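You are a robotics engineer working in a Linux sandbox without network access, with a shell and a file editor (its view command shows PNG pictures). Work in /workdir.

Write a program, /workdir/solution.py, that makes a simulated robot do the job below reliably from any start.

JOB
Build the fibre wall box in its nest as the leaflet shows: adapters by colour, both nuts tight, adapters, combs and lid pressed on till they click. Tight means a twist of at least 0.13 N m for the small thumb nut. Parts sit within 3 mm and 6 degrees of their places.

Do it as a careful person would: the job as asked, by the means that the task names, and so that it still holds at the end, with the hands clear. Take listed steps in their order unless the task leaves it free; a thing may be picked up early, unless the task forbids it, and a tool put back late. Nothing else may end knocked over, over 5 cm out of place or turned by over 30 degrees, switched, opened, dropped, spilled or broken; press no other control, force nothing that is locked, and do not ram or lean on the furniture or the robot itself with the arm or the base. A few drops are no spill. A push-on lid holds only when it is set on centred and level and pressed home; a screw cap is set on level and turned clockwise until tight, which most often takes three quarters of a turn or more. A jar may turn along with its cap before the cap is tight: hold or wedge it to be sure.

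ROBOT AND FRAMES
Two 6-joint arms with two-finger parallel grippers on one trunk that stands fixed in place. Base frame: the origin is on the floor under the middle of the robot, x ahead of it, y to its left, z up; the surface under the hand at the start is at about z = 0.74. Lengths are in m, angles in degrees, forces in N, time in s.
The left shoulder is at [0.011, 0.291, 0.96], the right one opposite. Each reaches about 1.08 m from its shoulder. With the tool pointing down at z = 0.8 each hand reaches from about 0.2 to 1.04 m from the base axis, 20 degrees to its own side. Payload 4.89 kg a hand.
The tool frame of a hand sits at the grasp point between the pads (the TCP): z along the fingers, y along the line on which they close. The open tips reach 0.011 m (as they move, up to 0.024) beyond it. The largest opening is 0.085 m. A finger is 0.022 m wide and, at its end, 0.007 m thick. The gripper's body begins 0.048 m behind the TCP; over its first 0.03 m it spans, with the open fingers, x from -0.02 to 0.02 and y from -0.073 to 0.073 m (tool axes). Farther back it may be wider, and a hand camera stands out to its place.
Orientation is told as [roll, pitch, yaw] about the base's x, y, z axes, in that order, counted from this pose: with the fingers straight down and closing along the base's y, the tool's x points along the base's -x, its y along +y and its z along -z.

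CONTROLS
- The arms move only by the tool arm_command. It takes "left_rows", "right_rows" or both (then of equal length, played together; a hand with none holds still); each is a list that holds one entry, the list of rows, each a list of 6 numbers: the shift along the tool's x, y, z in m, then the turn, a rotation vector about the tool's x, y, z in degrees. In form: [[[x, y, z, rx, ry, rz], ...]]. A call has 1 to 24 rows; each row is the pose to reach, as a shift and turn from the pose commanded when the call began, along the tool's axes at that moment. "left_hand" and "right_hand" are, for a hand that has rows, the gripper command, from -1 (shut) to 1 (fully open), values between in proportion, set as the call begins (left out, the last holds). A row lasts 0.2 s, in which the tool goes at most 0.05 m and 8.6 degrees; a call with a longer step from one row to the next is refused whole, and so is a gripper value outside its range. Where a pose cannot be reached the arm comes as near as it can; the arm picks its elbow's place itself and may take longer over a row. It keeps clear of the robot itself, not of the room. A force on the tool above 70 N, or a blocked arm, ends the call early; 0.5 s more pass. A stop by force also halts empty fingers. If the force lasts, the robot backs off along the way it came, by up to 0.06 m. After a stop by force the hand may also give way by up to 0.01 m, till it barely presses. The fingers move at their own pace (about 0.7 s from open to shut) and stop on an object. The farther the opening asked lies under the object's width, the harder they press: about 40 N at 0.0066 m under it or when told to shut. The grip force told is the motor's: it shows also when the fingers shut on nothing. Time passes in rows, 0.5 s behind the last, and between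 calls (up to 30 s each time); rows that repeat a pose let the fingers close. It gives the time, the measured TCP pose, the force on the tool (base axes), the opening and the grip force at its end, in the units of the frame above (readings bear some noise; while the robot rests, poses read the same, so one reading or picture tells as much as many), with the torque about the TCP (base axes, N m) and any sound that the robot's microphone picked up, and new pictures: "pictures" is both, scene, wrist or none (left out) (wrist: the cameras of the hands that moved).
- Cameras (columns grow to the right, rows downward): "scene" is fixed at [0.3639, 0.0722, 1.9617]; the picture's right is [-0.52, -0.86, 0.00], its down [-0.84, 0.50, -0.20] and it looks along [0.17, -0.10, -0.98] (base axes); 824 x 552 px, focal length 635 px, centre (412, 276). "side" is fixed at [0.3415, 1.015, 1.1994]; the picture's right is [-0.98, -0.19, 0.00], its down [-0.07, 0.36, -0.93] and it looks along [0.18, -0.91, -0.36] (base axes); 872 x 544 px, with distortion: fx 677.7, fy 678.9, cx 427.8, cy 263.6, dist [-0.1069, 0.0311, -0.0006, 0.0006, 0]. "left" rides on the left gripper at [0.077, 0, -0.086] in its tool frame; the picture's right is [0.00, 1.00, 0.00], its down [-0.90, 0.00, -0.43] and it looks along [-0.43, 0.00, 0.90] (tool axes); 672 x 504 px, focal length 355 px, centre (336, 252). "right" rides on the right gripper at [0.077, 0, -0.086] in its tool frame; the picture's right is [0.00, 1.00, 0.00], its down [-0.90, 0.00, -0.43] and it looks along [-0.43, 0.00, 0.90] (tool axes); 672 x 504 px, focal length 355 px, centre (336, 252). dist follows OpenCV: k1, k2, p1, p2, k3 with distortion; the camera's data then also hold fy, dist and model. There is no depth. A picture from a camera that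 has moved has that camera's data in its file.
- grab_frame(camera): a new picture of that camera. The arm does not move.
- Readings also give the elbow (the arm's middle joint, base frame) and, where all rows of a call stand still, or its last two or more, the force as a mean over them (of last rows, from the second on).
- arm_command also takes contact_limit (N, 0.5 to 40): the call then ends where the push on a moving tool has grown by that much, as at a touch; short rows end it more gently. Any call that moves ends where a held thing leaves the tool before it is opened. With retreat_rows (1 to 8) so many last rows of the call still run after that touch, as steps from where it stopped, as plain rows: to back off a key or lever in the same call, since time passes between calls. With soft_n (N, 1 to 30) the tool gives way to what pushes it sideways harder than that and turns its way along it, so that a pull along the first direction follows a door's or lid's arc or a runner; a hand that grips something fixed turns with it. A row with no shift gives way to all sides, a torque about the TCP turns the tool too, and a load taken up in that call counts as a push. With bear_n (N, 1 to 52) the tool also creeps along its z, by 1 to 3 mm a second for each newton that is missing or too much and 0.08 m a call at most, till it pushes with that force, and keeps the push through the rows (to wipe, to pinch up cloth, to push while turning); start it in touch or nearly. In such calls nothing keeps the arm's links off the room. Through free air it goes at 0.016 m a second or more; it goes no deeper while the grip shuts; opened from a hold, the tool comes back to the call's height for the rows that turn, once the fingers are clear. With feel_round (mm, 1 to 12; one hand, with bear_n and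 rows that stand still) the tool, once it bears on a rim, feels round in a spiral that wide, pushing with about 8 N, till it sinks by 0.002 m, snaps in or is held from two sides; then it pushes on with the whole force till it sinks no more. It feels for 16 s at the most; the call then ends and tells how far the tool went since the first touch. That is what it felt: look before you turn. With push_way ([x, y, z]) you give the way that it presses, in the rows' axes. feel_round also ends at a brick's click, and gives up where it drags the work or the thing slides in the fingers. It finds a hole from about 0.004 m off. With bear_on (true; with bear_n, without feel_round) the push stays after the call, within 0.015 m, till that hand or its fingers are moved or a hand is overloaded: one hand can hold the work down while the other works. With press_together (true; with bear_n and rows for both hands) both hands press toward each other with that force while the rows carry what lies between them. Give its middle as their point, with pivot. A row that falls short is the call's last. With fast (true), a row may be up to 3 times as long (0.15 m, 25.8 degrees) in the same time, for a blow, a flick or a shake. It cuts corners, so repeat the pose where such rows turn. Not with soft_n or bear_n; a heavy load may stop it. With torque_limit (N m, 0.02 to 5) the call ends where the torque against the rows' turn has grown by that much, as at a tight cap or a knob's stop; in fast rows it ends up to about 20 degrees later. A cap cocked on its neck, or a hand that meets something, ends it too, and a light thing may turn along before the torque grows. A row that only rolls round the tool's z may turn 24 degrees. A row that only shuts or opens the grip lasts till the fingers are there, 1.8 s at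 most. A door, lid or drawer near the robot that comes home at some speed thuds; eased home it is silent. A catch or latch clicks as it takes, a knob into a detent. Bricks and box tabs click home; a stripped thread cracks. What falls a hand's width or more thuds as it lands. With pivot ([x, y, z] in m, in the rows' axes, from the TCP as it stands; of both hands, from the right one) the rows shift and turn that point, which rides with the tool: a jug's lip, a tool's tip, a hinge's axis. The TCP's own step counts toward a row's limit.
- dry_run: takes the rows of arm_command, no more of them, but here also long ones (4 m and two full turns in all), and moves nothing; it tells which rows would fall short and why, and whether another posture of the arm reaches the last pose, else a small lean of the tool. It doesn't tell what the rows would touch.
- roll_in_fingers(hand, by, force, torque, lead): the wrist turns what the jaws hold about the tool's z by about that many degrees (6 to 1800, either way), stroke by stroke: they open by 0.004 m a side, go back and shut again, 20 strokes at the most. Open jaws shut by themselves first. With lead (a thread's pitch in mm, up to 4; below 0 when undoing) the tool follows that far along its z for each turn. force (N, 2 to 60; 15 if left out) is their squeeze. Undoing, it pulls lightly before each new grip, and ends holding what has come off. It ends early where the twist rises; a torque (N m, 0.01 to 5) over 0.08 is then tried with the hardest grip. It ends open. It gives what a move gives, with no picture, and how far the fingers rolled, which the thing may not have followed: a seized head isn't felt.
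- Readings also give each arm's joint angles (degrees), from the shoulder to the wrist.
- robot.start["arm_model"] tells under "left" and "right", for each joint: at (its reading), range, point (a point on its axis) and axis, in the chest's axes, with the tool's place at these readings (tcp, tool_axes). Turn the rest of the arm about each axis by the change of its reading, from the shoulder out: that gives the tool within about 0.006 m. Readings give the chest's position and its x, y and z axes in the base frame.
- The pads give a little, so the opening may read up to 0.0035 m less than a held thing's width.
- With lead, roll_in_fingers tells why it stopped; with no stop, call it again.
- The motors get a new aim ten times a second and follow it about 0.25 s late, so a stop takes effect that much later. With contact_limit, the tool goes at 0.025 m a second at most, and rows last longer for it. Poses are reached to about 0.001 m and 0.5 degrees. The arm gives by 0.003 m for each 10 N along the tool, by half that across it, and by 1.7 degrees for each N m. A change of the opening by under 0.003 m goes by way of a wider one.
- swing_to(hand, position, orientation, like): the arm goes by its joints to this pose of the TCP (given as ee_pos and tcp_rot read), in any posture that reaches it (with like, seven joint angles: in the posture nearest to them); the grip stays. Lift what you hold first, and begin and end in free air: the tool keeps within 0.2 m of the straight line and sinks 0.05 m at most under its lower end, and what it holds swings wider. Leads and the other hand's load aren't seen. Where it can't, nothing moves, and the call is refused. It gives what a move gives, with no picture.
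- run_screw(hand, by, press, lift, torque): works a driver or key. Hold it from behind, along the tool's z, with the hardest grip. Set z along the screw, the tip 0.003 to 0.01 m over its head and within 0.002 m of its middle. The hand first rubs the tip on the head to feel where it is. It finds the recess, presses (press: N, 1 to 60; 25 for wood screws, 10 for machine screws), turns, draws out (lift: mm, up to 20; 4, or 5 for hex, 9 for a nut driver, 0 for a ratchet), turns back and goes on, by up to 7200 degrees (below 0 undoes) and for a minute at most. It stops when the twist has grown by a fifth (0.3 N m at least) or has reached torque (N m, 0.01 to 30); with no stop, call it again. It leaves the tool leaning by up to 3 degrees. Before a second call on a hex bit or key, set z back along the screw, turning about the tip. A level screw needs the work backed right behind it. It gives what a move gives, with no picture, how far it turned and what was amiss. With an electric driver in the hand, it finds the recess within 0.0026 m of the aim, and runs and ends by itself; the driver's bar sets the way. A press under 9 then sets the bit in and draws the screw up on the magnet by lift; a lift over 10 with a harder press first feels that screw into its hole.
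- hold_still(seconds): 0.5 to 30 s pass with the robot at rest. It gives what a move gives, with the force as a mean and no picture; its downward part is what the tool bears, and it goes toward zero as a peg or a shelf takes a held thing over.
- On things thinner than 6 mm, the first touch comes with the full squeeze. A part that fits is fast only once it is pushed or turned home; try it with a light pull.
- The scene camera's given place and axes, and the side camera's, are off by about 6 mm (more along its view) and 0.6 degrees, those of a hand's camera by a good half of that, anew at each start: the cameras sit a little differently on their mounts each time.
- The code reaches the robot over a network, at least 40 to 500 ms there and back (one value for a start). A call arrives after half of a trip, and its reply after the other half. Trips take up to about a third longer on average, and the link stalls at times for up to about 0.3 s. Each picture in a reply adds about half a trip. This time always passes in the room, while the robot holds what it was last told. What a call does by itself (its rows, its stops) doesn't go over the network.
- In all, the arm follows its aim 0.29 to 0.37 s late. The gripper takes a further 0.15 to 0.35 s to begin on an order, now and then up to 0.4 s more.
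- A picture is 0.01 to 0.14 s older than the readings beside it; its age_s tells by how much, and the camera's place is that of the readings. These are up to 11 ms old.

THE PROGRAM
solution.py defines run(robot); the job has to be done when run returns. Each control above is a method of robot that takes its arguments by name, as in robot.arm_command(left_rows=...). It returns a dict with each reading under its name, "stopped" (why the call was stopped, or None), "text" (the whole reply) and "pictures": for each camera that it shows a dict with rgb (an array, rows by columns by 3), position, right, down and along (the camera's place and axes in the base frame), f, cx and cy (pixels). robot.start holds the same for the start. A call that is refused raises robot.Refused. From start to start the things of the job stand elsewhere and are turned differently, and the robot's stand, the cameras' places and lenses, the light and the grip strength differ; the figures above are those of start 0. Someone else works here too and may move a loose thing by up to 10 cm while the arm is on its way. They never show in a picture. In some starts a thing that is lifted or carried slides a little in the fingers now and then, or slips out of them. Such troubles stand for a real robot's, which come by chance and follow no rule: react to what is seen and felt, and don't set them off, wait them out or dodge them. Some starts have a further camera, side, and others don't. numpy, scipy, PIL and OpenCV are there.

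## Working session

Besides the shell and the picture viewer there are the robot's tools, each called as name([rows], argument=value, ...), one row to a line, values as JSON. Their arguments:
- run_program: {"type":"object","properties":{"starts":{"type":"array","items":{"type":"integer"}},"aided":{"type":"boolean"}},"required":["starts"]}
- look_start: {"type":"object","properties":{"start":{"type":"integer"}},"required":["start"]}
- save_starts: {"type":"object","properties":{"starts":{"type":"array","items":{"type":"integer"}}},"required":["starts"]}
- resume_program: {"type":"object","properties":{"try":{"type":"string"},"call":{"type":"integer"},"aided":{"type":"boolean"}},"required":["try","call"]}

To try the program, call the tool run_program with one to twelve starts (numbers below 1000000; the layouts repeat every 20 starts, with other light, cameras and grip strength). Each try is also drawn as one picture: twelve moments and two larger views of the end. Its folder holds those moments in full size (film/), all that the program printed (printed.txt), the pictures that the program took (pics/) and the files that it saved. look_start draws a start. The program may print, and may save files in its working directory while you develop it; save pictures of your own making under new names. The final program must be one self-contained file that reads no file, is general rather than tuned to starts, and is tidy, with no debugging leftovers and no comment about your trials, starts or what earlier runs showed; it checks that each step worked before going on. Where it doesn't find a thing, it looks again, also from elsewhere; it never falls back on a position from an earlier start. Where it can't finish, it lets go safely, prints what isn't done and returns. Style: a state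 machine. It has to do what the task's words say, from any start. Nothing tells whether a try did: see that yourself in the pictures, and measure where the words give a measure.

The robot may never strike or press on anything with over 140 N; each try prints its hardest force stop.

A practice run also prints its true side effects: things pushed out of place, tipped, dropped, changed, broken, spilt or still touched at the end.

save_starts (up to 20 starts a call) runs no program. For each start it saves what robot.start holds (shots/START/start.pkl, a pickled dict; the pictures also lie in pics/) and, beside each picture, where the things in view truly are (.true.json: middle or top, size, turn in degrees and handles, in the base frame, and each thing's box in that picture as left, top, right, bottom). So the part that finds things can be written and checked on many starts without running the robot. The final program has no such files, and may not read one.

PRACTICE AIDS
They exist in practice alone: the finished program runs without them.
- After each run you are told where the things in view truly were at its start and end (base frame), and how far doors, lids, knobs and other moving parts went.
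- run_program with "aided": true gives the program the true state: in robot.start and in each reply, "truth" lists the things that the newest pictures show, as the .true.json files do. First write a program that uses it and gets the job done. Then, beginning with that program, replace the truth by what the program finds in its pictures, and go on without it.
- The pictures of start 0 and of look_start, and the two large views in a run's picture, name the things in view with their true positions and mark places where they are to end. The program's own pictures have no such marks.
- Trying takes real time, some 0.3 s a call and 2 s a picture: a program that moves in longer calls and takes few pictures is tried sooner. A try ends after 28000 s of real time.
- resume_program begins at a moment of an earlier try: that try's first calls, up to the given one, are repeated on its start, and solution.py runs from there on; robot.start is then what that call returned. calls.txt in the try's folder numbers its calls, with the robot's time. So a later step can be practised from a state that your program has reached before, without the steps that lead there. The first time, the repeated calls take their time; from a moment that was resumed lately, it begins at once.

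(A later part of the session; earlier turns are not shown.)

View /workdir/v/m1.png

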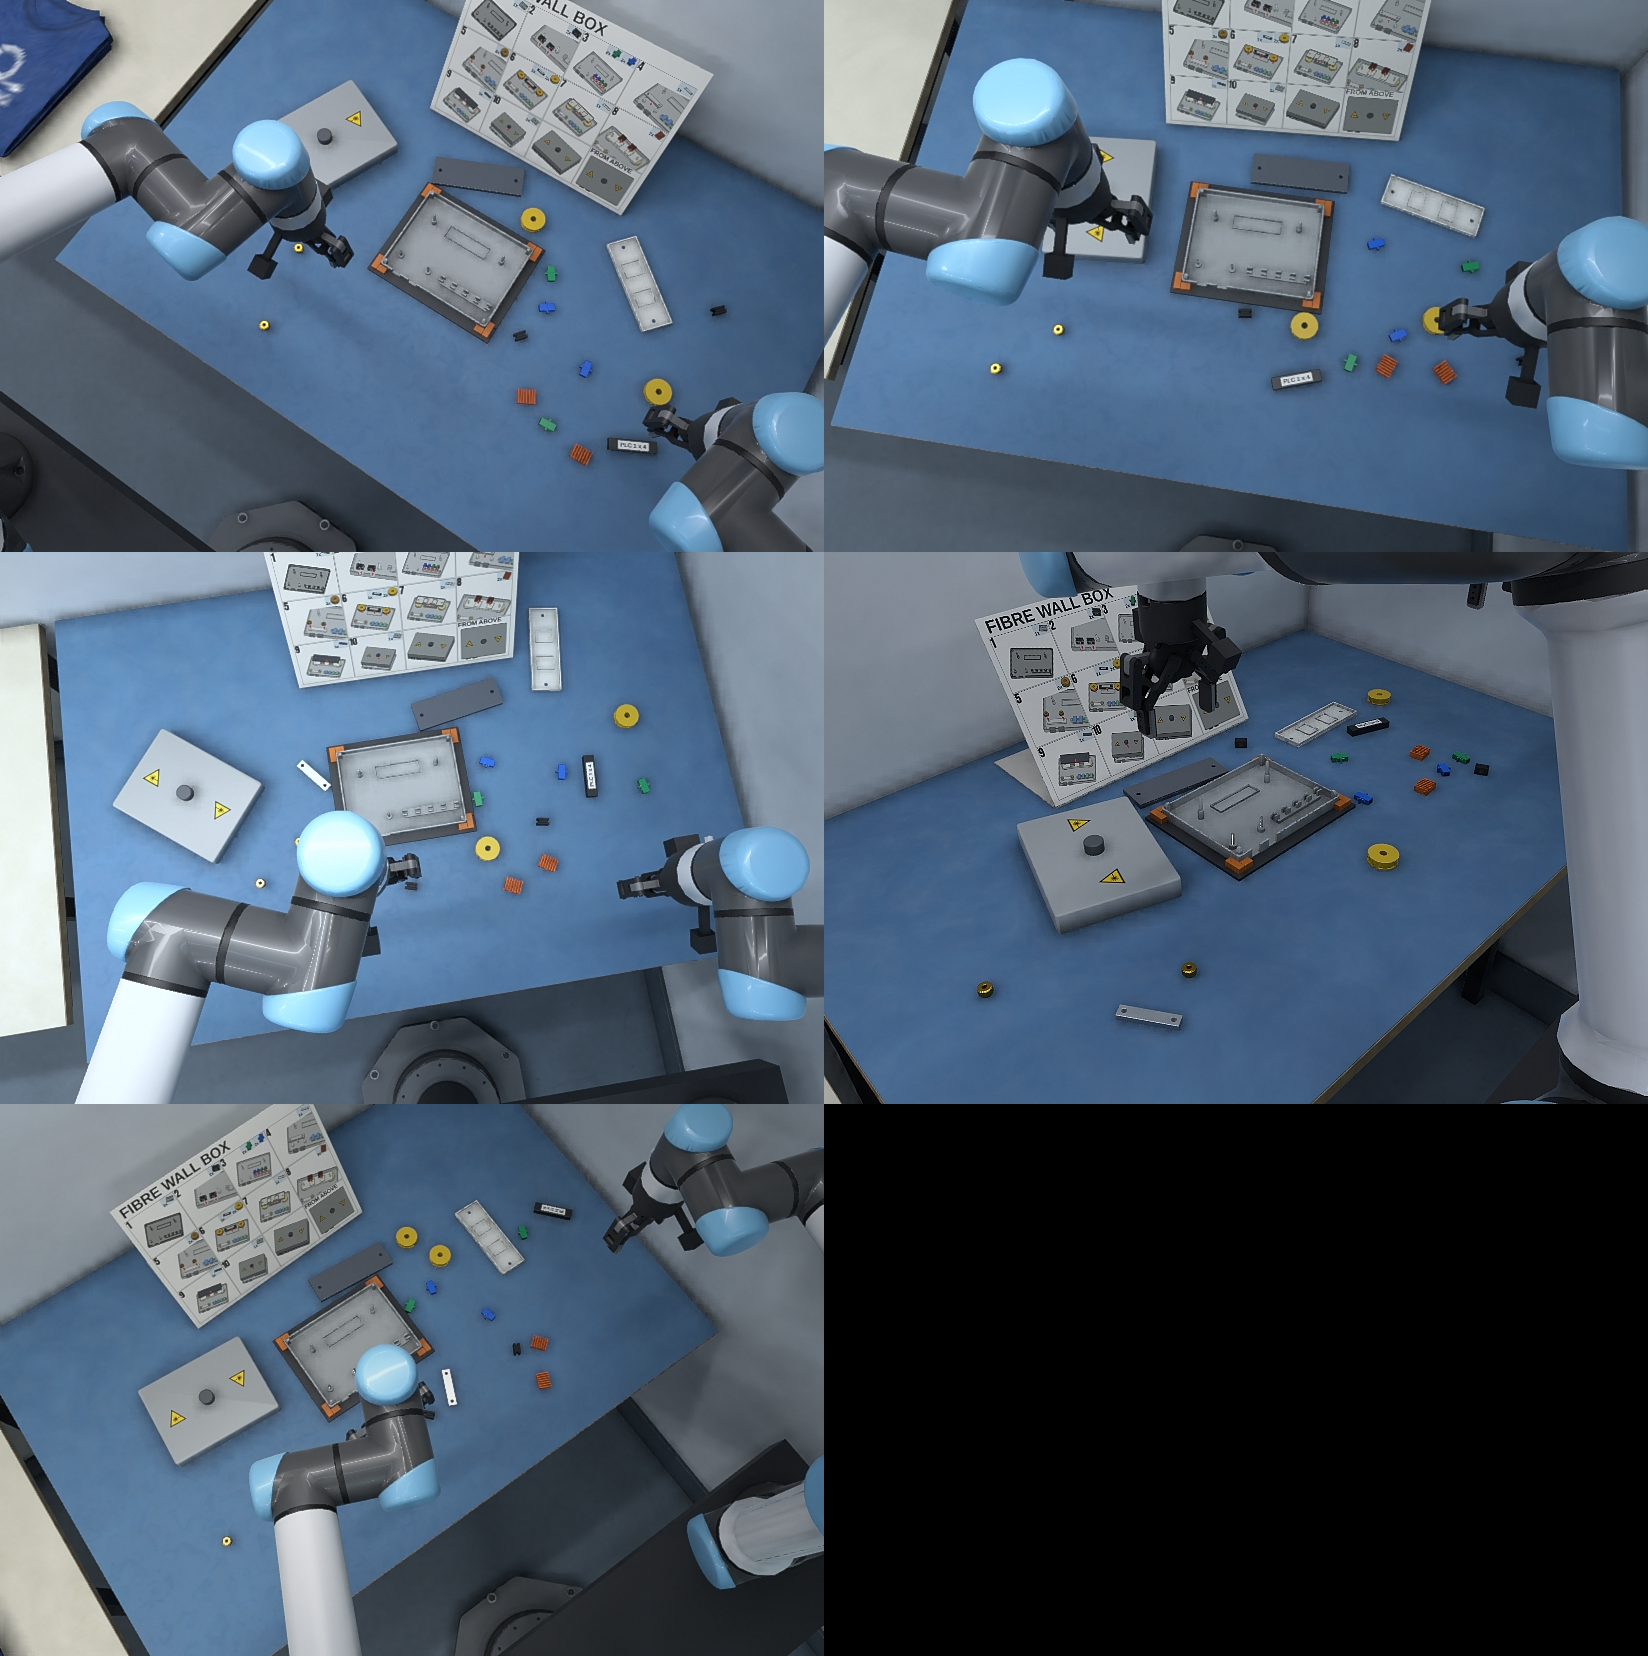

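View /workdir/v/m2.png

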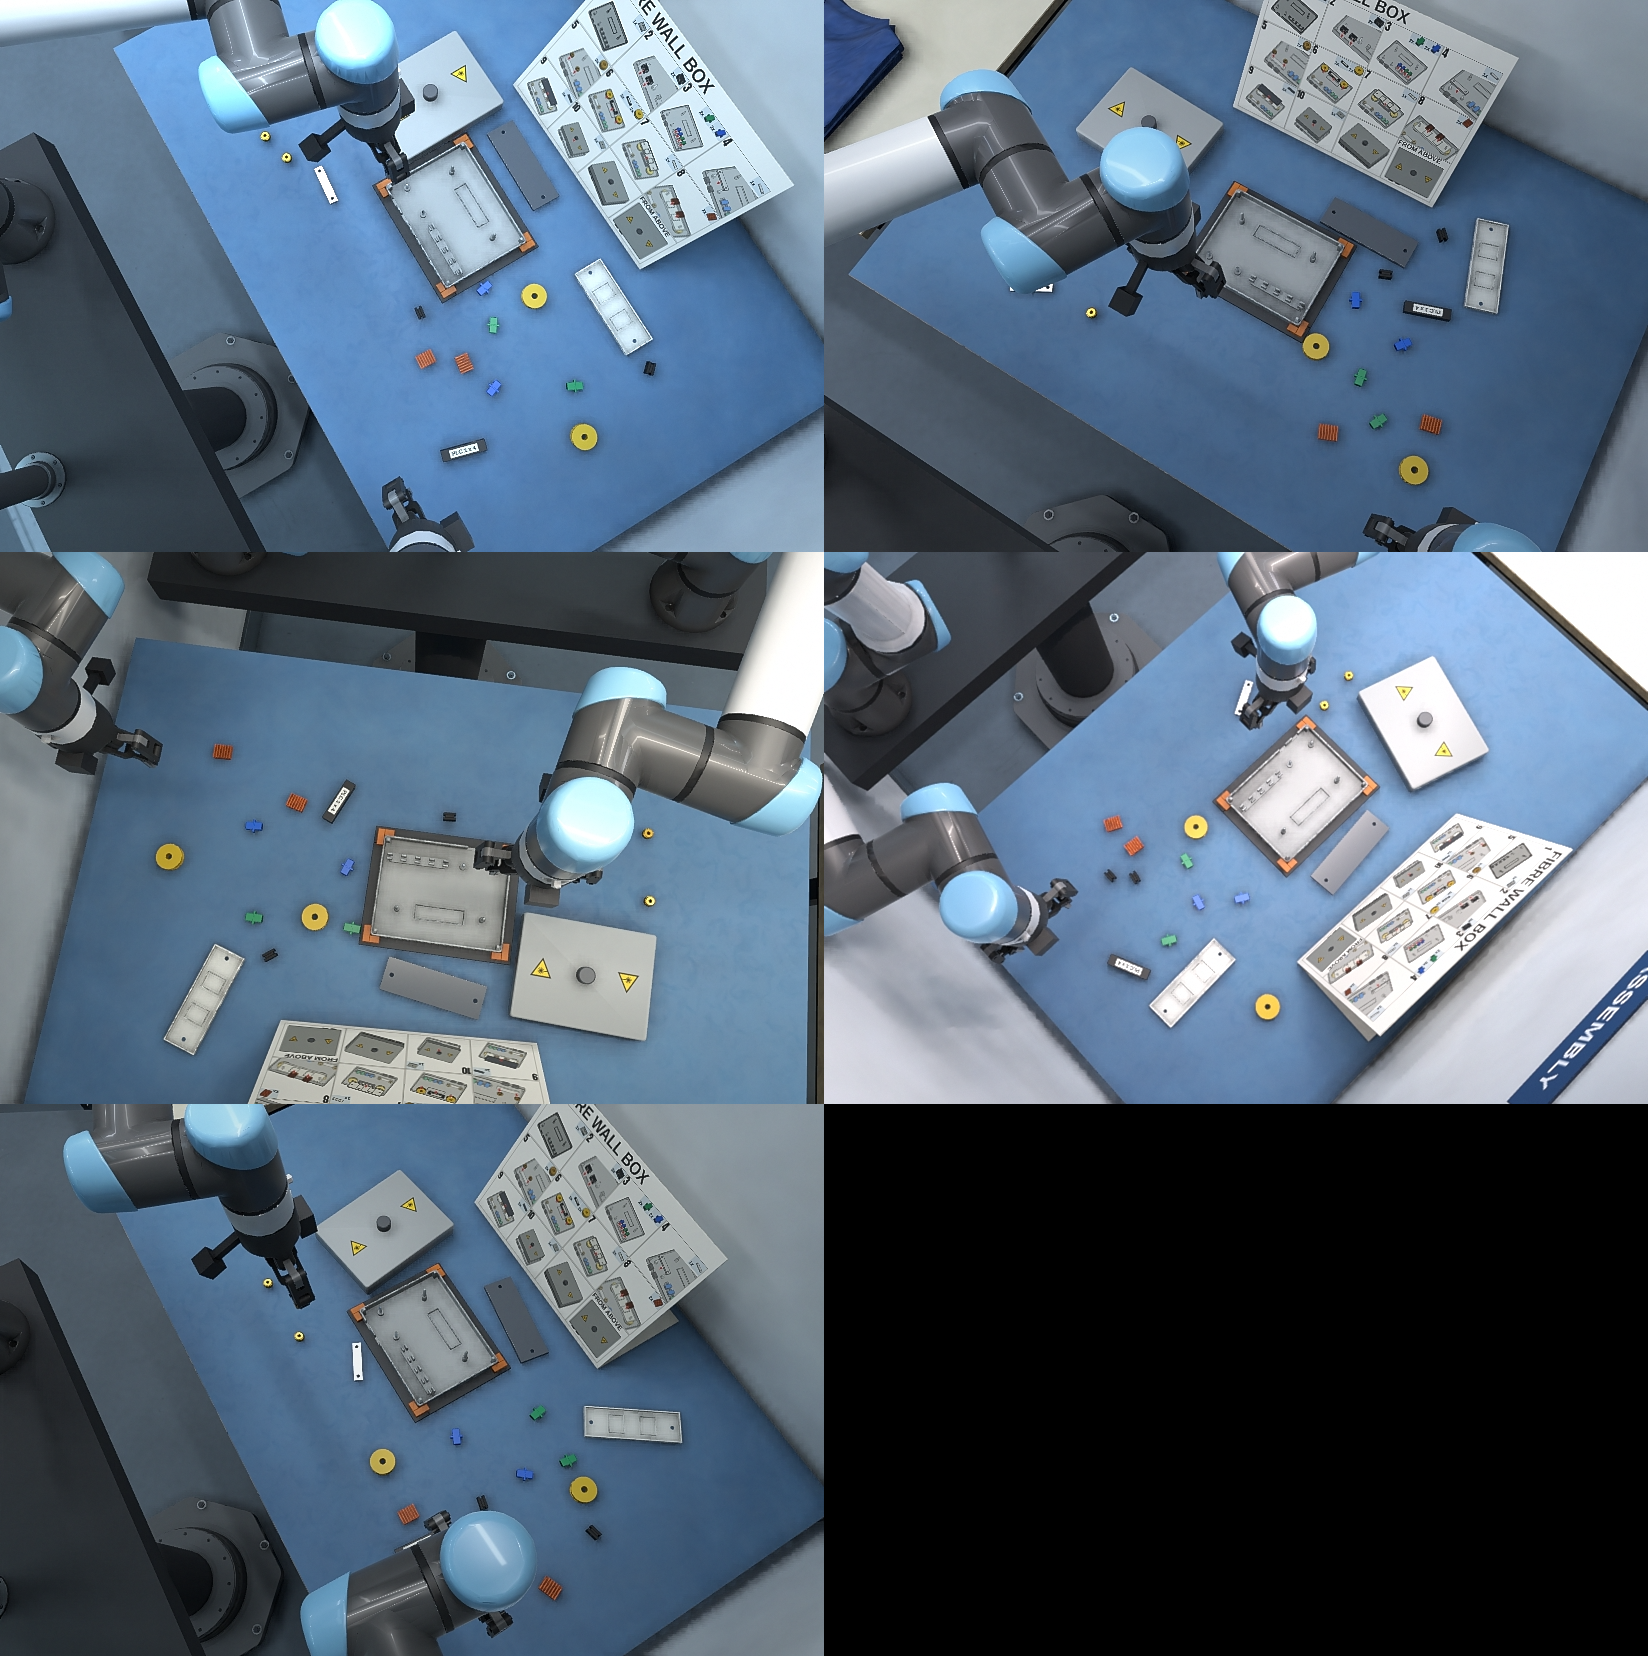

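View /workdir/v/m3.png

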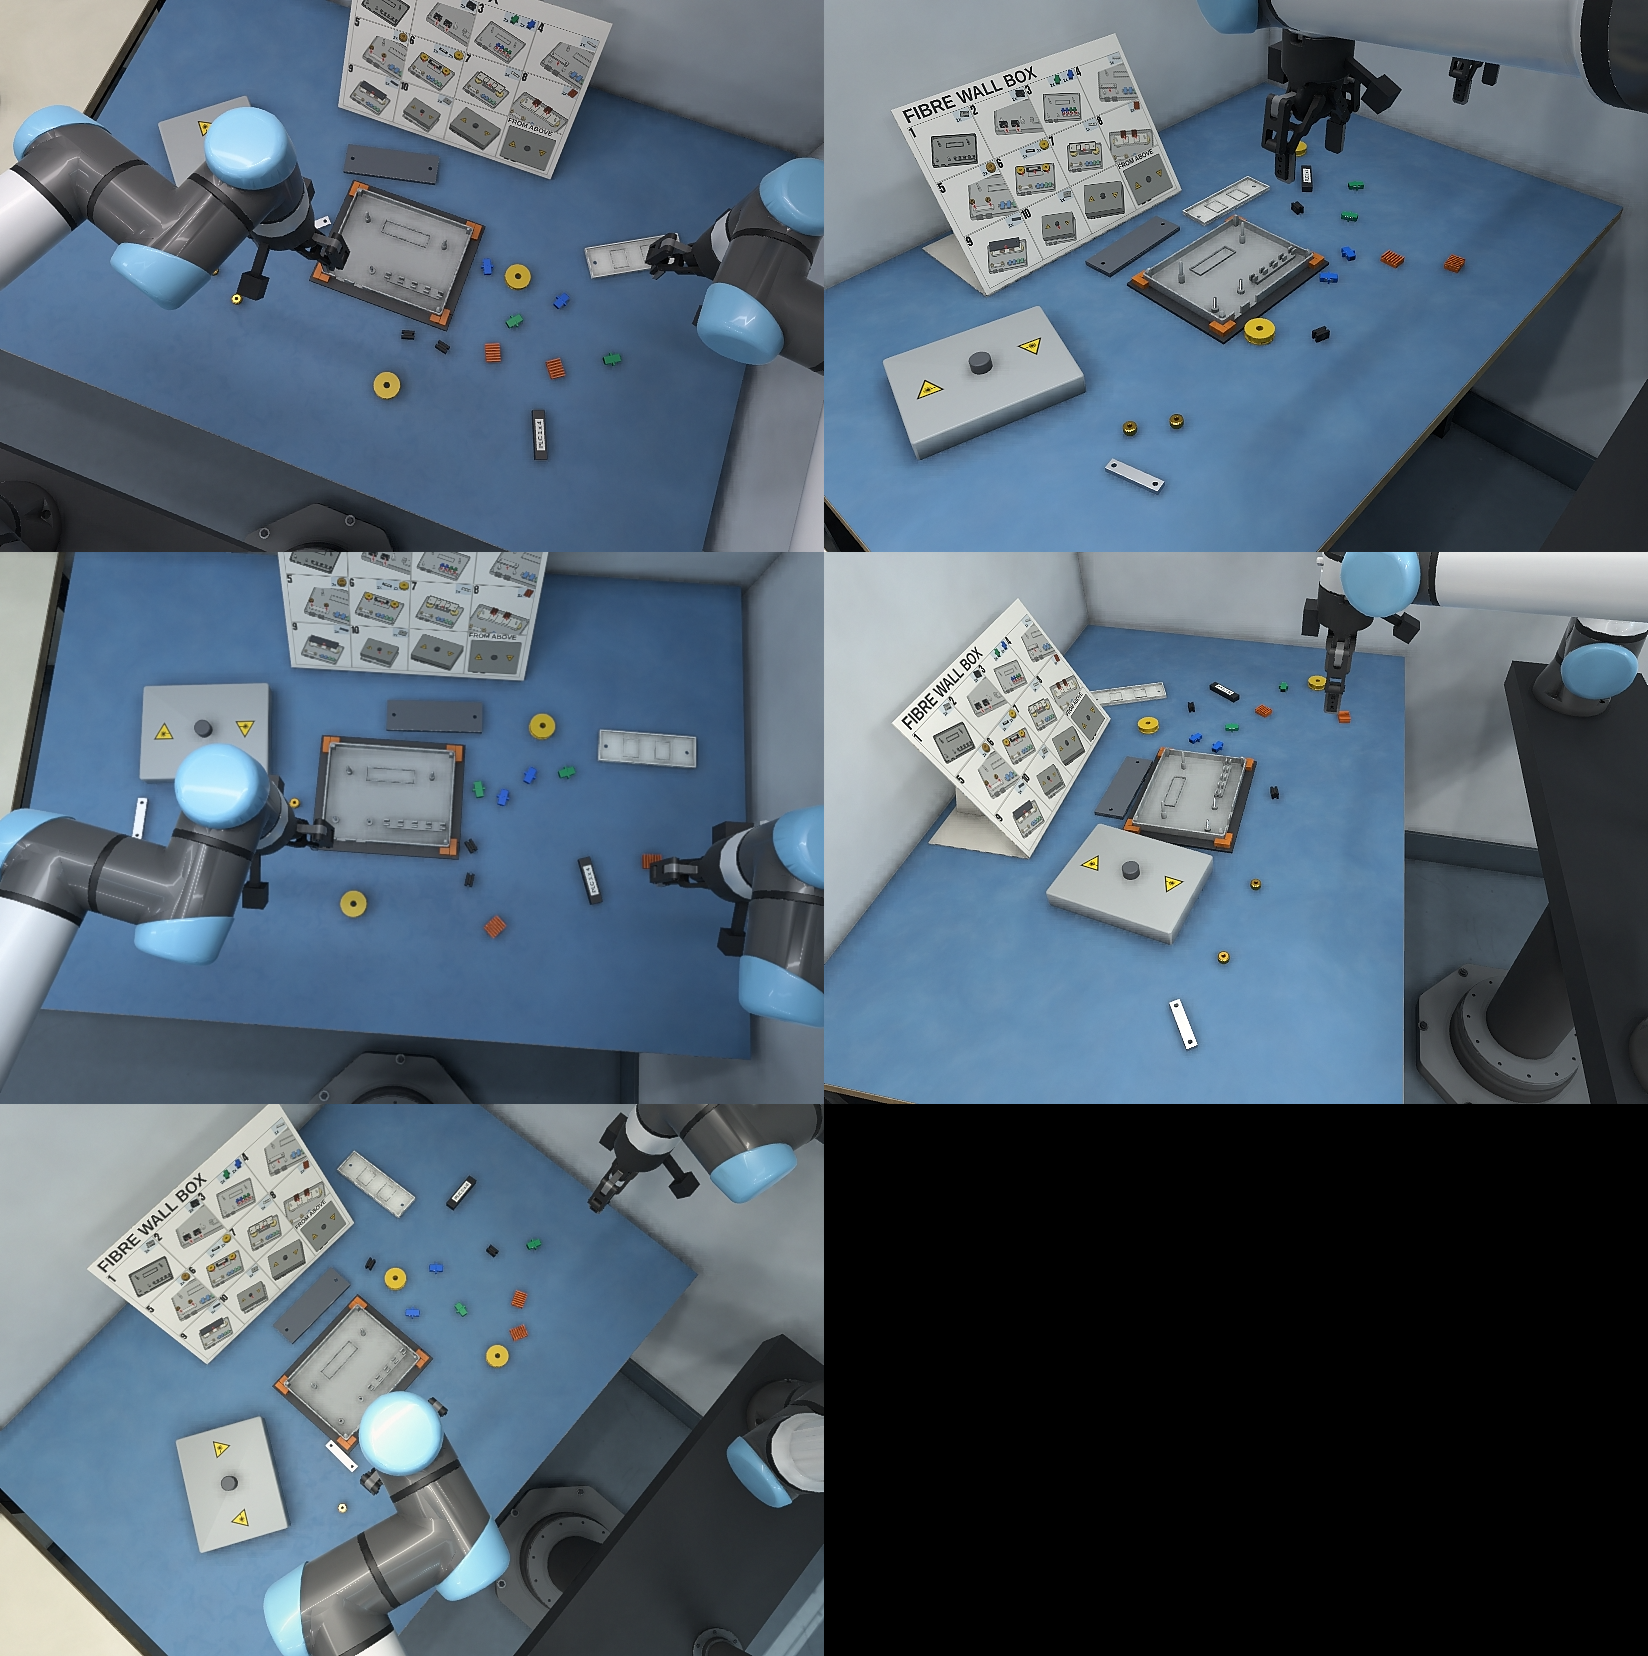

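```bash
cd /workdir; cat > tri.py <<'E'
import pickle,numpy as np,cv2
d=pickle.load(open('shots/0/start.pkl','rb'))
def ray(p,u,v):
    if 'dist' in p:
        K=np.array([[p['f'],0,p['cx']],[0,p['fy'],p['cy']],[0,0,1]])
        x,y=cv2.undistortPoints(np.array([[[u,v]]],float),K,p['dist'])[0,0]
    else: x,y=(u-p['cx'])/p['f'],(v-p['cy'])/p['f']
    r=p['along']+x*p['right']+y*p['down']; return p['position'],r/np.linalg.norm(r)
def onz(p,u,v,z):
    o,r=ray(p,u,v); return o+r*(z-o[2])/r[2]
def tri(*rs):
    A=sum(np.eye(3)-np.outer(r,r) for o,r in rs); b=sum((np.eye(3)-np.outer(r,r))@o for o,r in rs); return np.linalg.solve(A,b)
P=d['pictures']
print(onz(P['scene'],192,223,.74),onz(P['scene'],378,128,.74))
print(tri(ray(P['scene'],101,103),ray(P['side'],41,163)))
print(tri(ray(P['scene'],192,223),ray(P['side'],160,342)))
for uv in [(186,150),(403,149),(390,298),(208,297),(530,325)]: print(onz(P['left'],*uv,.745))
E
python3 tri.py
```

```text
[0.89893574 0.26392964 0.74      ] [ 0.88311271 -0.15792655  0.74      ]
[1.03271997 0.25296724 1.00653722]
[0.8857603  0.25887011 0.75195881]
[ 0.54689036 -0.08477267  0.745     ]
[0.54567845 0.16569798 0.745     ]
[0.74864438 0.16407826 0.745     ]
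[ 0.74697453 -0.09028416  0.745     ]
[0.7950881  0.37106459 0.745     ]
```

```bash
cd /workdir; mkdir -p ex; cat > ex/base.py <<'E'
import numpy as np, cv2, pickle, time
from scipy.spatial.transform import Rotation as Rot
R0=np.diag([-1.,1.,-1.])
def rot(yaw=0,pitch=0,roll=0):
    return Rot.from_euler('xyz',[roll,pitch,yaw],degrees=True).as_matrix()@R0
class Rig:
    def __init__(s,robot):
        s.r=robot; s.last=robot.start; s.log=[]
    def pose(s,h):
        r=s.last[h+'_tcp_rot']
        return np.array(s.last[h+'_ee_pos']),rot(r[2],r[1],r[0])
    def cmd(s,h,rows,grip=None,**kw):
        a={h+'_rows':[[list(map(float,r)) for r in rows]]}
        if grip is not None: a[h+'_hand']=float(grip)
        s.last=s.r.arm_command(**a,**kw)
        return s.last
    def move(s,h,p,R=None,grip=None,step=0.04,ang=8,hold=0,**kw):
        p=np.array(p,float)
        while True:
            p0,Ra=s.pose(h)
            if R is None: R=Ra
            d=Ra.T@(p-p0); w=Rot.from_matrix(Ra.T@R).as_rotvec(degrees=True)
            n=max(1,int(np.ceil(max(np.linalg.norm(d)/step,np.linalg.norm(w)/ang))))
            rows=[np.r_[d,w]*(i+1)/n for i in range(n)]
            if n+hold<=24:
                return s.cmd(h,rows+[rows[-1]]*hold,grip,**kw)
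            k={a:b for a,b in kw.items() if a!='pictures'}
            r=s.cmd(h,rows[:min(24,n-1)],grip,**k)
            if r['stopped']: return r
    def snap(s,h,tag=''):
        r=s.r.grab_frame(camera=h)
        s.log.append(dict(tag=tag,h=h,pic=r['pictures'][h],last={k:v for k,v in s.last.items() if k!='pictures'},truth=r.get('truth')))
        return r
    def dump(s): pickle.dump(s.log,open('log.pkl','wb'))
CAMP=np.array([0.077,0,-0.086])
E
cat > ex/e1.py <<'E'
def run(robot):
    g=Rig(robot)
    r=g.move('right',[0.45,-0.5,1.05],rot(0))
    print(r['text'])
    n=np.array([-.87,0,.5])
    R=rot(0,-35)
    for zc,xc in ((0.84,0.935),(0.93,0.99)):
      for y in ((0.19,0.05,-0.08) if zc<.9 else (-0.08,0.05,0.19)):
        c=np.array([xc,y,zc])+n*0.17
        r=g.move('left',c-R@CAMP,R,hold=2)
        print(r['left_ee_pos'],c-R@CAMP,r['left_tcp_rot'],r['stopped'])
        r=g.snap('left','leaf')
    print(r['text'], r.keys())
    g.move('left',[0.65,0.04,0.95],rot(0))
    for yaw in (0,90,180,90,0,-90):
        R=rot(yaw)
        r=g.move('left',[0.645,0.04,0.86],R,hold=2)
        print(r['left_ee_pos'],r['left_tcp_rot'],r['left_joint angles'],r['stopped'])
        g.snap('left','box')
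    for x,y in ((0.59,-0.02),(0.59,0.1),(0.7,0.1),(0.7,-0.02)):
        r=g.move('left',[x,y,0.81],rot(0),hold=2)
        print(r['left_ee_pos'],r['left_tcp_rot'],r['left_joint angles'],r['stopped'])
        g.snap('left','boxc')
    g.move('left',[0.6,0.1,0.9],rot(0))
    r=robot.dry_run(left_rows=[[[-0.5,0,0,0,0,0]]]); print(r)
    g.dump()
E
cat ex/base.py ex/e1.py > solution.py
```

```text
(no output)
```

run_program(starts=[0], aided=true)

```text
start 0: the program ran to its end; ended at 49 s after 36 calls; force stops 0; side effects: none; picture: runs/002_start0/film.png
truly, at the start (base frame, m): cable grommet middle [0.388, -0.058, 0.747], turned 78.0 degrees; cable grommet middle [0.535, -0.247, 0.747], turned -106.0 degrees; fibre spool middle [0.472, -0.027, 0.747], turned 103.0 degrees; fibre spool middle [0.534, -0.411, 0.747], turned 31.0 degrees; splitter module middle [0.725, -0.373, 0.746], turned 86.0 degrees; cable clamp bar middle [0.451, 0.081, 0.744], turned 140.0 degrees; white splice cassette middle [0.878, -0.335, 0.744], turned -95.0 degrees; cassette cover middle [0.796, -0.051, 0.744], turned -104.0 degrees; blue adapter middle [0.68, -0.187, 0.745], turned -114.0 degrees; blue adapter middle [0.538, -0.173, 0.745], turned 112.0 degrees; green adapter middle [0.531, -0.324, 0.745], turned 179.0 degrees; green adapter middle [0.618, -0.121, 0.745], turned -59.0 degrees; small thumb nut middle [0.644, 0.393, 0.746], turned -126.0 degrees; small thumb nut middle [0.418, 0.411, 0.746], turned 50.0 degrees; splice comb middle [0.443, -0.185, 0.745], turned -41.0 degrees; splice comb middle [0.602, -0.362, 0.745], turned -165.0 degrees
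truly, at the end (base frame, m): cable grommet middle [0.388, -0.058, 0.747], turned 78.0 degrees; cable grommet middle [0.535, -0.247, 0.747], turned -106.0 degrees; fibre spool middle [0.472, -0.027, 0.747], turned 103.0 degrees; fibre spool middle [0.534, -0.411, 0.747], turned 31.0 degrees; splitter module middle [0.725, -0.373, 0.746], turned 86.0 degrees; cable clamp bar middle [0.451, 0.081, 0.744], turned 140.0 degrees; white splice cassette middle [0.878, -0.335, 0.744], turned -95.0 degrees; cassette cover middle [0.796, -0.051, 0.744], turned -104.0 degrees; blue adapter middle [0.68, -0.187, 0.745], turned -114.0 degrees; blue adapter middle [0.538, -0.173, 0.745], turned 112.0 degrees; green adapter middle [0.531, -0.324, 0.745], turned 179.0 degrees; green adapter middle [0.618, -0.121, 0.745], turned -59.0 degrees; small thumb nut middle [0.644, 0.393, 0.746], turned -126.0 degrees; small thumb nut middle [0.418, 0.411, 0.746], turned 50.0 degrees; splice comb middle [0.443, -0.185, 0.745], turned -41.0 degrees; splice comb middle [0.602, -0.362, 0.745], turned -165.0 degrees
1 (row 1: joint 3 at its end (1 is at the shoulder); short by 0.189 m and 0.0 degrees; no clear posture reaches the last pose from here)', 'truth': [{'name': 'cable grommet', 'centre': [0.388, -0.058, 0.747], 'size': [0.022, 0.013, 0.014], 'yaw': 78.0, 'tilt': 0, 'foot_top_z': [0.74, 0.754]}, {'name': 'cable grommet', 'centre': [0.535, -0.247, 0.747], 'size': [0.022, 0.013, 0.014], 'yaw': -106.0, 'tilt': 0, 'foot_top_z': [0.74, 0.754]}, {'name': 'fibre spool', 'centre': [0.472, -0.027, 0.747], 'size': [0.044, 0.044, 0.014], 'yaw': 103.0, 'tilt': 0, 'foot_top_z': [0.74, 0.754]}, {'name': 'fibre spool', 'centre': [0.534, -0.411, 0.747], 'size': [0.044, 0.044, 0.014], 'yaw': 31.0, 'tilt':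 0, 'foot_top_z': [0.74, 0.754]}, {'name': 'splitter module', 'centre': [0.725, -0.373, 0.746], 'size': [0.08, 0.02, 0.013], 'yaw': 86.0, 'tilt': 0, 'foot_top_z': [0.74, 0.753]}, {'name': 'cable clamp bar', 'centre': [0.451, 0.081, 0.744], 'size': [0.074, 0.016, 0.008], 'yaw': 140.0, 'tilt': 0, 'foot_top_z': [0.74, 0.748]}, {'name': 'white splice cassette', 'centre': [0.878, -0.335, 0.744], 'size': [0.17, 0.056, 0.009], 'yaw': -95.0, 'tilt': 0, 'foot_top_z': [0.74, 0.749]}, {'name': 'cassette cover', 'centre': [0.796, -0.051, 0.744], 'size': [0.17, 0.056, 0.009], 'yaw': -104.0, 'tilt': 0, 'foot_top_z': [0.74, 0.749]}, {'name': 'blue adapter', 'centre': [0.68, -0.187, 0.745], 'size': [0.022, 0.027, 0.009], 'yaw': -114.0, 'tilt': 0, 'foot_top_z': [0.74, 0.749]}, {'name': 'blue adapter', 'centre': [0.538, -0.173, 0.745], 'size': [0.022, 0.027, 0.009], 'yaw': 112.0, 'tilt': 0, 'foot_top_z': [0.74, 0.749]}, {'name': 'green adapter', 'centre': [0.531, -0.324, 0.745], 'size': [0.022, 0.027, 0.009], 'yaw': 179.0, 'tilt': 0, 'foot_top_z': [0.74, 0.749]}, {'name': 'green adapter', 'centre': [0.618, -0.121, 0.745], 'size': [0.022, 0.027, 0.009], 'yaw': -59.0, 'tilt': 0, 'foot_top_z': [0.74, 0.749]}, {'name': 'small thumb nut', 'centre': [0.644, 0.393, 0.746], 'size': [0.018, 0.018, 0.012], 'yaw': -126.0, 'tilt': 0, 'foot_top_z': [0.74, 0.752]}, {'name': 'small thumb nut', 'centre': [0.418, 0.411, 0.746], 'size': [0.018, 0.018, 0.012], 'yaw': 50.0, 'tilt': 0, 'foot_top_z': [0.74, 0.752]}, {'name': 'splice comb', 'centre': [0.443, -0.185, 0.745], 'size': [0.024, 0.03, 0.011], 'yaw': -41.0, 'tilt': 0, 'foot_top_z': [0.74, 0.751]}, {'name': 'splice comb', 'centre': [0.602, -0.362, 0.745], 'size': [0.024, 0.03, 0.011], 'yaw': -165.0, 'tilt': 0, 'foot_top_z': [0.74, 0.751]}], 'pictures':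 {}}
```

```bash
cd /workdir; ls runs runs/002_start0 runs/002_start0/pics; cut -c1-400 runs/002_start0/printed.txt; head -20 runs/002_start0/calls.txt | cut -c1-200
```

```text
runs:
002_start0

runs/002_start0:
calls.txt
film
film.png
log.pkl
pics
printed.txt
solution.py

runs/002_start0/pics:
000_left.json
000_left.png
000_right.json
000_right.png
000_scene.json
000_scene.png
000_side.json
000_side.png
004_left.json
004_left.png
006_left.json
006_left.png
008_left.json
008_left.png
011_left.json
011_left.png
013_left.json
013_left.png
015_left.json
015_left.png
019_left.json
019_left.png
022_left.json
022_left.png
024_left.json
024_left.png
027_left.json
027_left.png
029_left.json
029_left.png
032_left.json
032_left.png
034_left.json
034_left.png
037_left.json
037_left.png
039_left.json
039_left.png
041_left.json
041_left.png
t: 2.6
left_ee_pos: [0.5528, 0.0877, 1.0799]
left_tcp_rot: [0.0, 0.0, 0.0]
left_wrist_force: [0.3, -0.6, -0.5]
left_torque: [-0.03, 0.01, -0.02]
left_grip_width: 0.0852
left_grip_force: 0.0
left_joint angles: [20.9, 12.3, 0.0, 85.5, 97.8, 90.0, 20.9]
left_elbow: [0.1424, 0.3835, 1.3762]
right_ee_pos: [0.4666, -0.4548, 1.0511]
right_tcp_rot: [0.3, -0.3, 0.4]
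right_wrist_force: [-0.5, -0.7, -0.4]
right_torque: [-0.02, 0.02, 0.01]
right_grip_width: 0.0852
right_grip_force: 0.0
right_joint angles: [-24.3, -13.5, 0.0, 115.4, 102.0, 89.6, -24.8]
right_elbow: [-0.0315, -0.3737, 1.3717]
right joints allow a turn about the tool's z of: [200.0, -150.0]
the right forearm leant on something, up to 40 N
chest position: [0.0001, 0.0, 0.96]
chest axes: [[1.0, 0.0, -0.0001], [0.0, 1.0, 0.0], [0.0001, 0.0, 1.0]]
stops so far: 1
stopped in row 5 (right hand): the arm was blocked (forearm on something outside); the commanded pose is now the measured one
[0.8996, 0.1893, 0.8994] [0.89950228 0.19       0.89871831] [0.0, -34.9, 0.1] None
[0.9, 0.0506, 0.8977] [0.89950228 0.05       0.89871831] [0.0, -35.0, 0.1] None
[0.8984, -0.0805, 0.8993] [ 0.89950228 -0.08        0.89871831] [-0.1, -35.1, -0.2] None
[0.9432, -0.0794, 0.9712] [ 0.95450228 -0.08        0.98871831] [-0.1, -35.0, -0.2] None
[0.9538, 0.0503, 0.9888] [0.95450228 0.05       0.98871831] [-0.1, -35.2, 0.3] None
[0.9536, 0.1904, 0.9891] [0.95450228 0.19       0.98871831] [0.0, -35.0, 0.0] None
taken dict_keys(['stopped', 'text', 'taken', 'truth', 'pictures'])
[0.6445, 0.0396, 0.8606] [0.1, 0.1, -0.1] [22.0, 35.8, 0.0, 85.1, 120.9, 90.1, 21.9] None
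[0.6453, 0.0404, 0.8605] [0.2, 0.1, 90.0] [21.9, 35.9, 0.0, 85.0, 120.7, 89.9, 111.9] None
[0.6454, 0.0405, 0.8594] [0.3, 0.0, 153.4] [21.8, 35.9, 0.0, 85.3, 121.2, 89.7, 175.2] None
[0.6451, 0.0399, 0.8604] [0.0, -0.2, 90.1] [22.0, 35.9, 0.0, 85.1, 120.9, 90.2, 112.2] None
[0.6449, 0.0398, 0.8602] [-0.1, -0.3, -0.2] [21.9, 35.7, 0.0, 85.5, 121.6, 90.0, 21.8] None
[0.6449, 0.0397, 0.8598] [-0.3, 0.0, -90.0] [21.9, 36.0, 0.0, 85.0, 120.7, 89.9, -68.0] None
[0.5902, -0.0198, 0.8105] [0.0, -0.1, 0.2] [28.5, 38.6, 0.0, 89.1, 127.8, 90.0, 28.6] None
[0.5901, 0.1003, 0.8094] [-0.1, -0.1, 0.2] [18.6, 31.4, 0.0, 102.5, 134.0, 90.0, 18.8] None
[0.7001, 0.0991, 0.8095] [0.0, 0.0, -0.4] [15.9, 41.7, 0.0, 83.4, 125.2, 90.0, 15.5] None
[0.7012, -0.0216, 0.8099] [0.0, 0.1, 0.1] [24.6, 49.2, 0.0, 69.1, 118.2, 90.0, 24.8] None
{'stopped': None, 'text': 'left hand would fall short: row 1 (row 1: joint 3 at its end (1 is at the shoulder); short by 0.189 m and 0.0 degrees; no clear posture reaches the last pose from here)', 'left hand would fall short': 'row 1 (row 1: joint 3 at its end (1 is at the shoulder); short by 0.189 m and 0.0 degrees; no clear posture reaches the last pose from here)', 'truth': [{'name': 'cable gr
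1 2.6 s arm_command
2 6.0 s arm_command
3 6.1 s grab_frame
4 8.1 s arm_command
5 8.2 s grab_frame
6 10.3 s arm_command
7 10.4 s grab_frame
8 11.8 s arm_command
9 11.9 s grab_frame
10 13.9 s arm_command
11 14.1 s grab_frame
12 16.1 s arm_command
13 16.2 s grab_frame
14 18.8 s arm_command
15 20.6 s arm_command
16 20.7 s grab_frame
17 24.3 s arm_command
18 24.4 s grab_frame
19 27.0 s arm_command
20 27.1 s grab_frame
```

```bash
cd /workdir; python3 -c "
import cv2,numpy as np
R='runs/002_start0/pics/'
f=lambda n: cv2.resize(cv2.rotate(cv2.imread(R+n+'_left.png'),cv2.ROTATE_180)[130:],None,fx=2,fy=2,interpolation=cv2.INTER_CUBIC)
cv2.imwrite('v/a.png',np.vstack([f('015'),f('011')]))
cv2.imwrite('v/b.png',np.vstack([f('004'),f('008')]))
"
```

```text
(no output)
```

View /workdir/v/a.png

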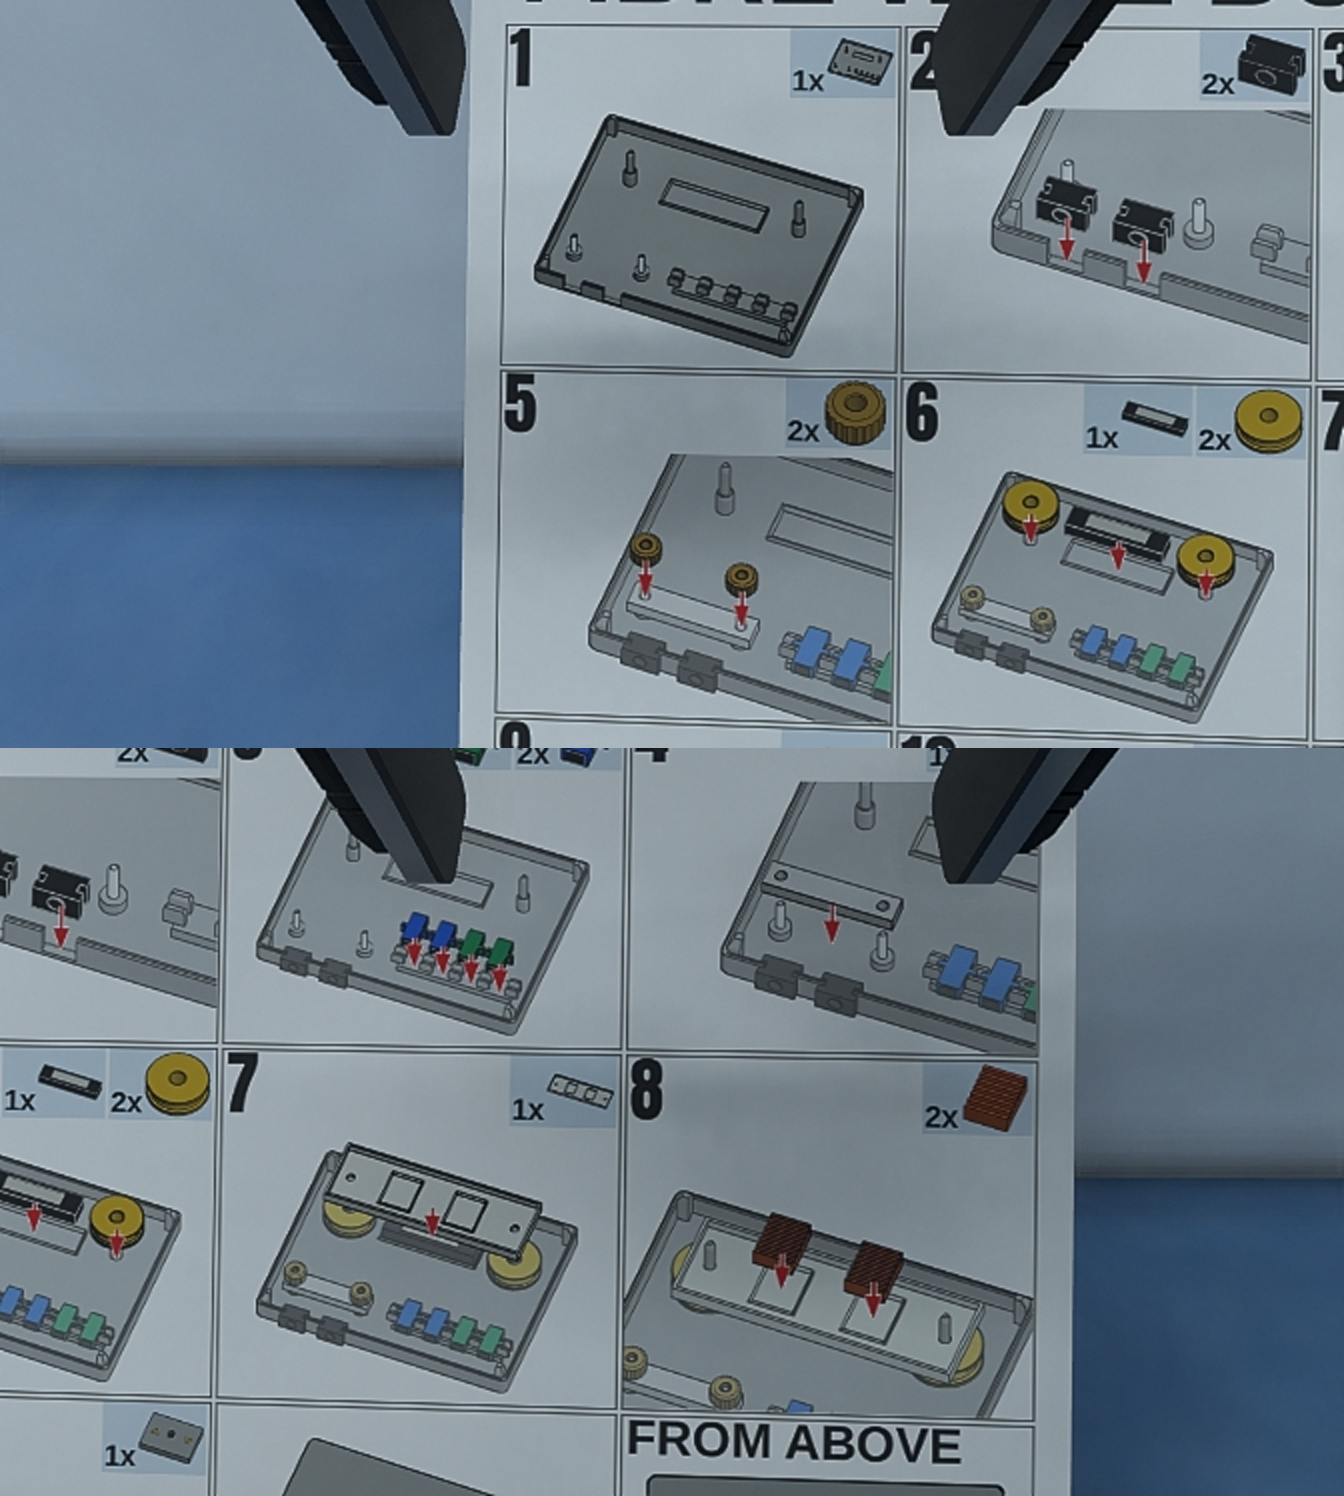

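View /workdir/v/b.png

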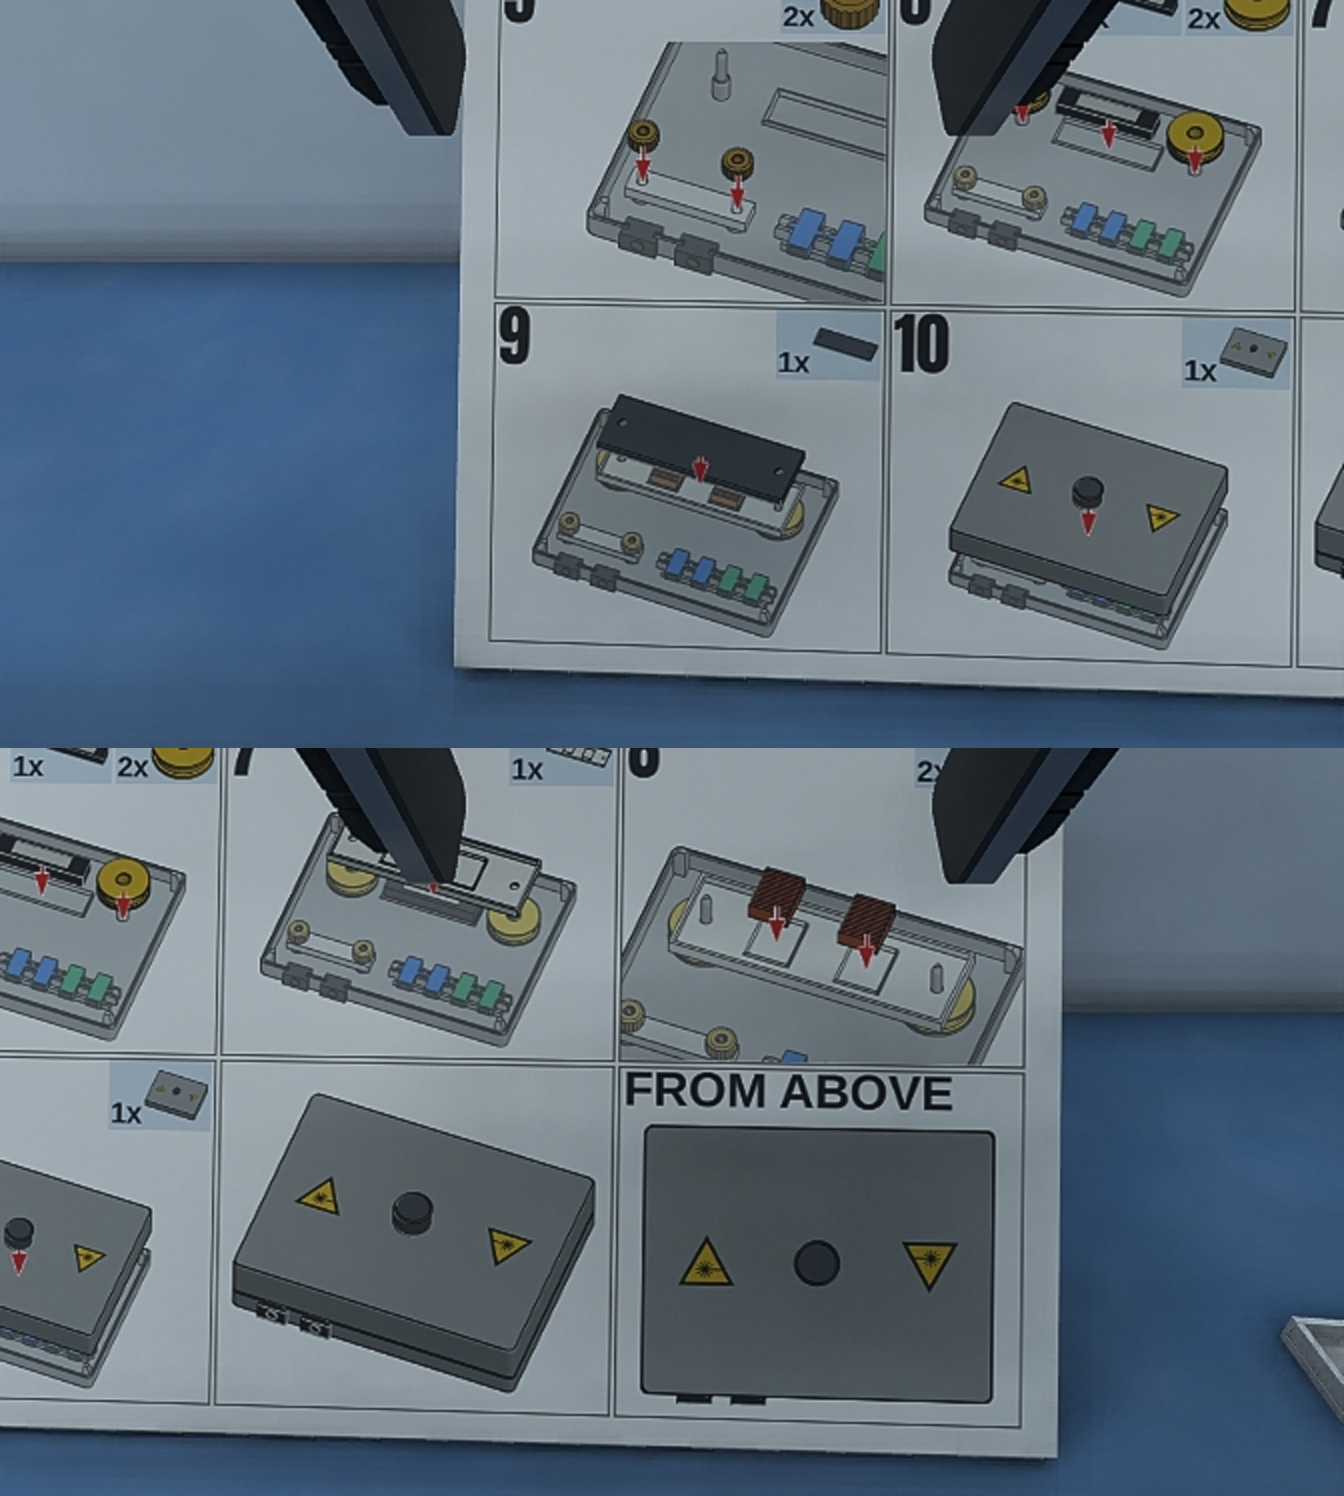

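```bash
cd /workdir; python3 -c "
import cv2,numpy as np
R='runs/002_start0/pics/'
f=lambda n: cv2.resize(cv2.imread(R+n+'_left.png')[:400],None,fx=2,fy=2,interpolation=cv2.INTER_CUBIC)
cv2.imwrite('v/a.png',np.vstack([f('019'),f('022')]))
cv2.imwrite('v/b.png',np.vstack([f('034'),f('037')]))
"
```

```text
(no output)
```

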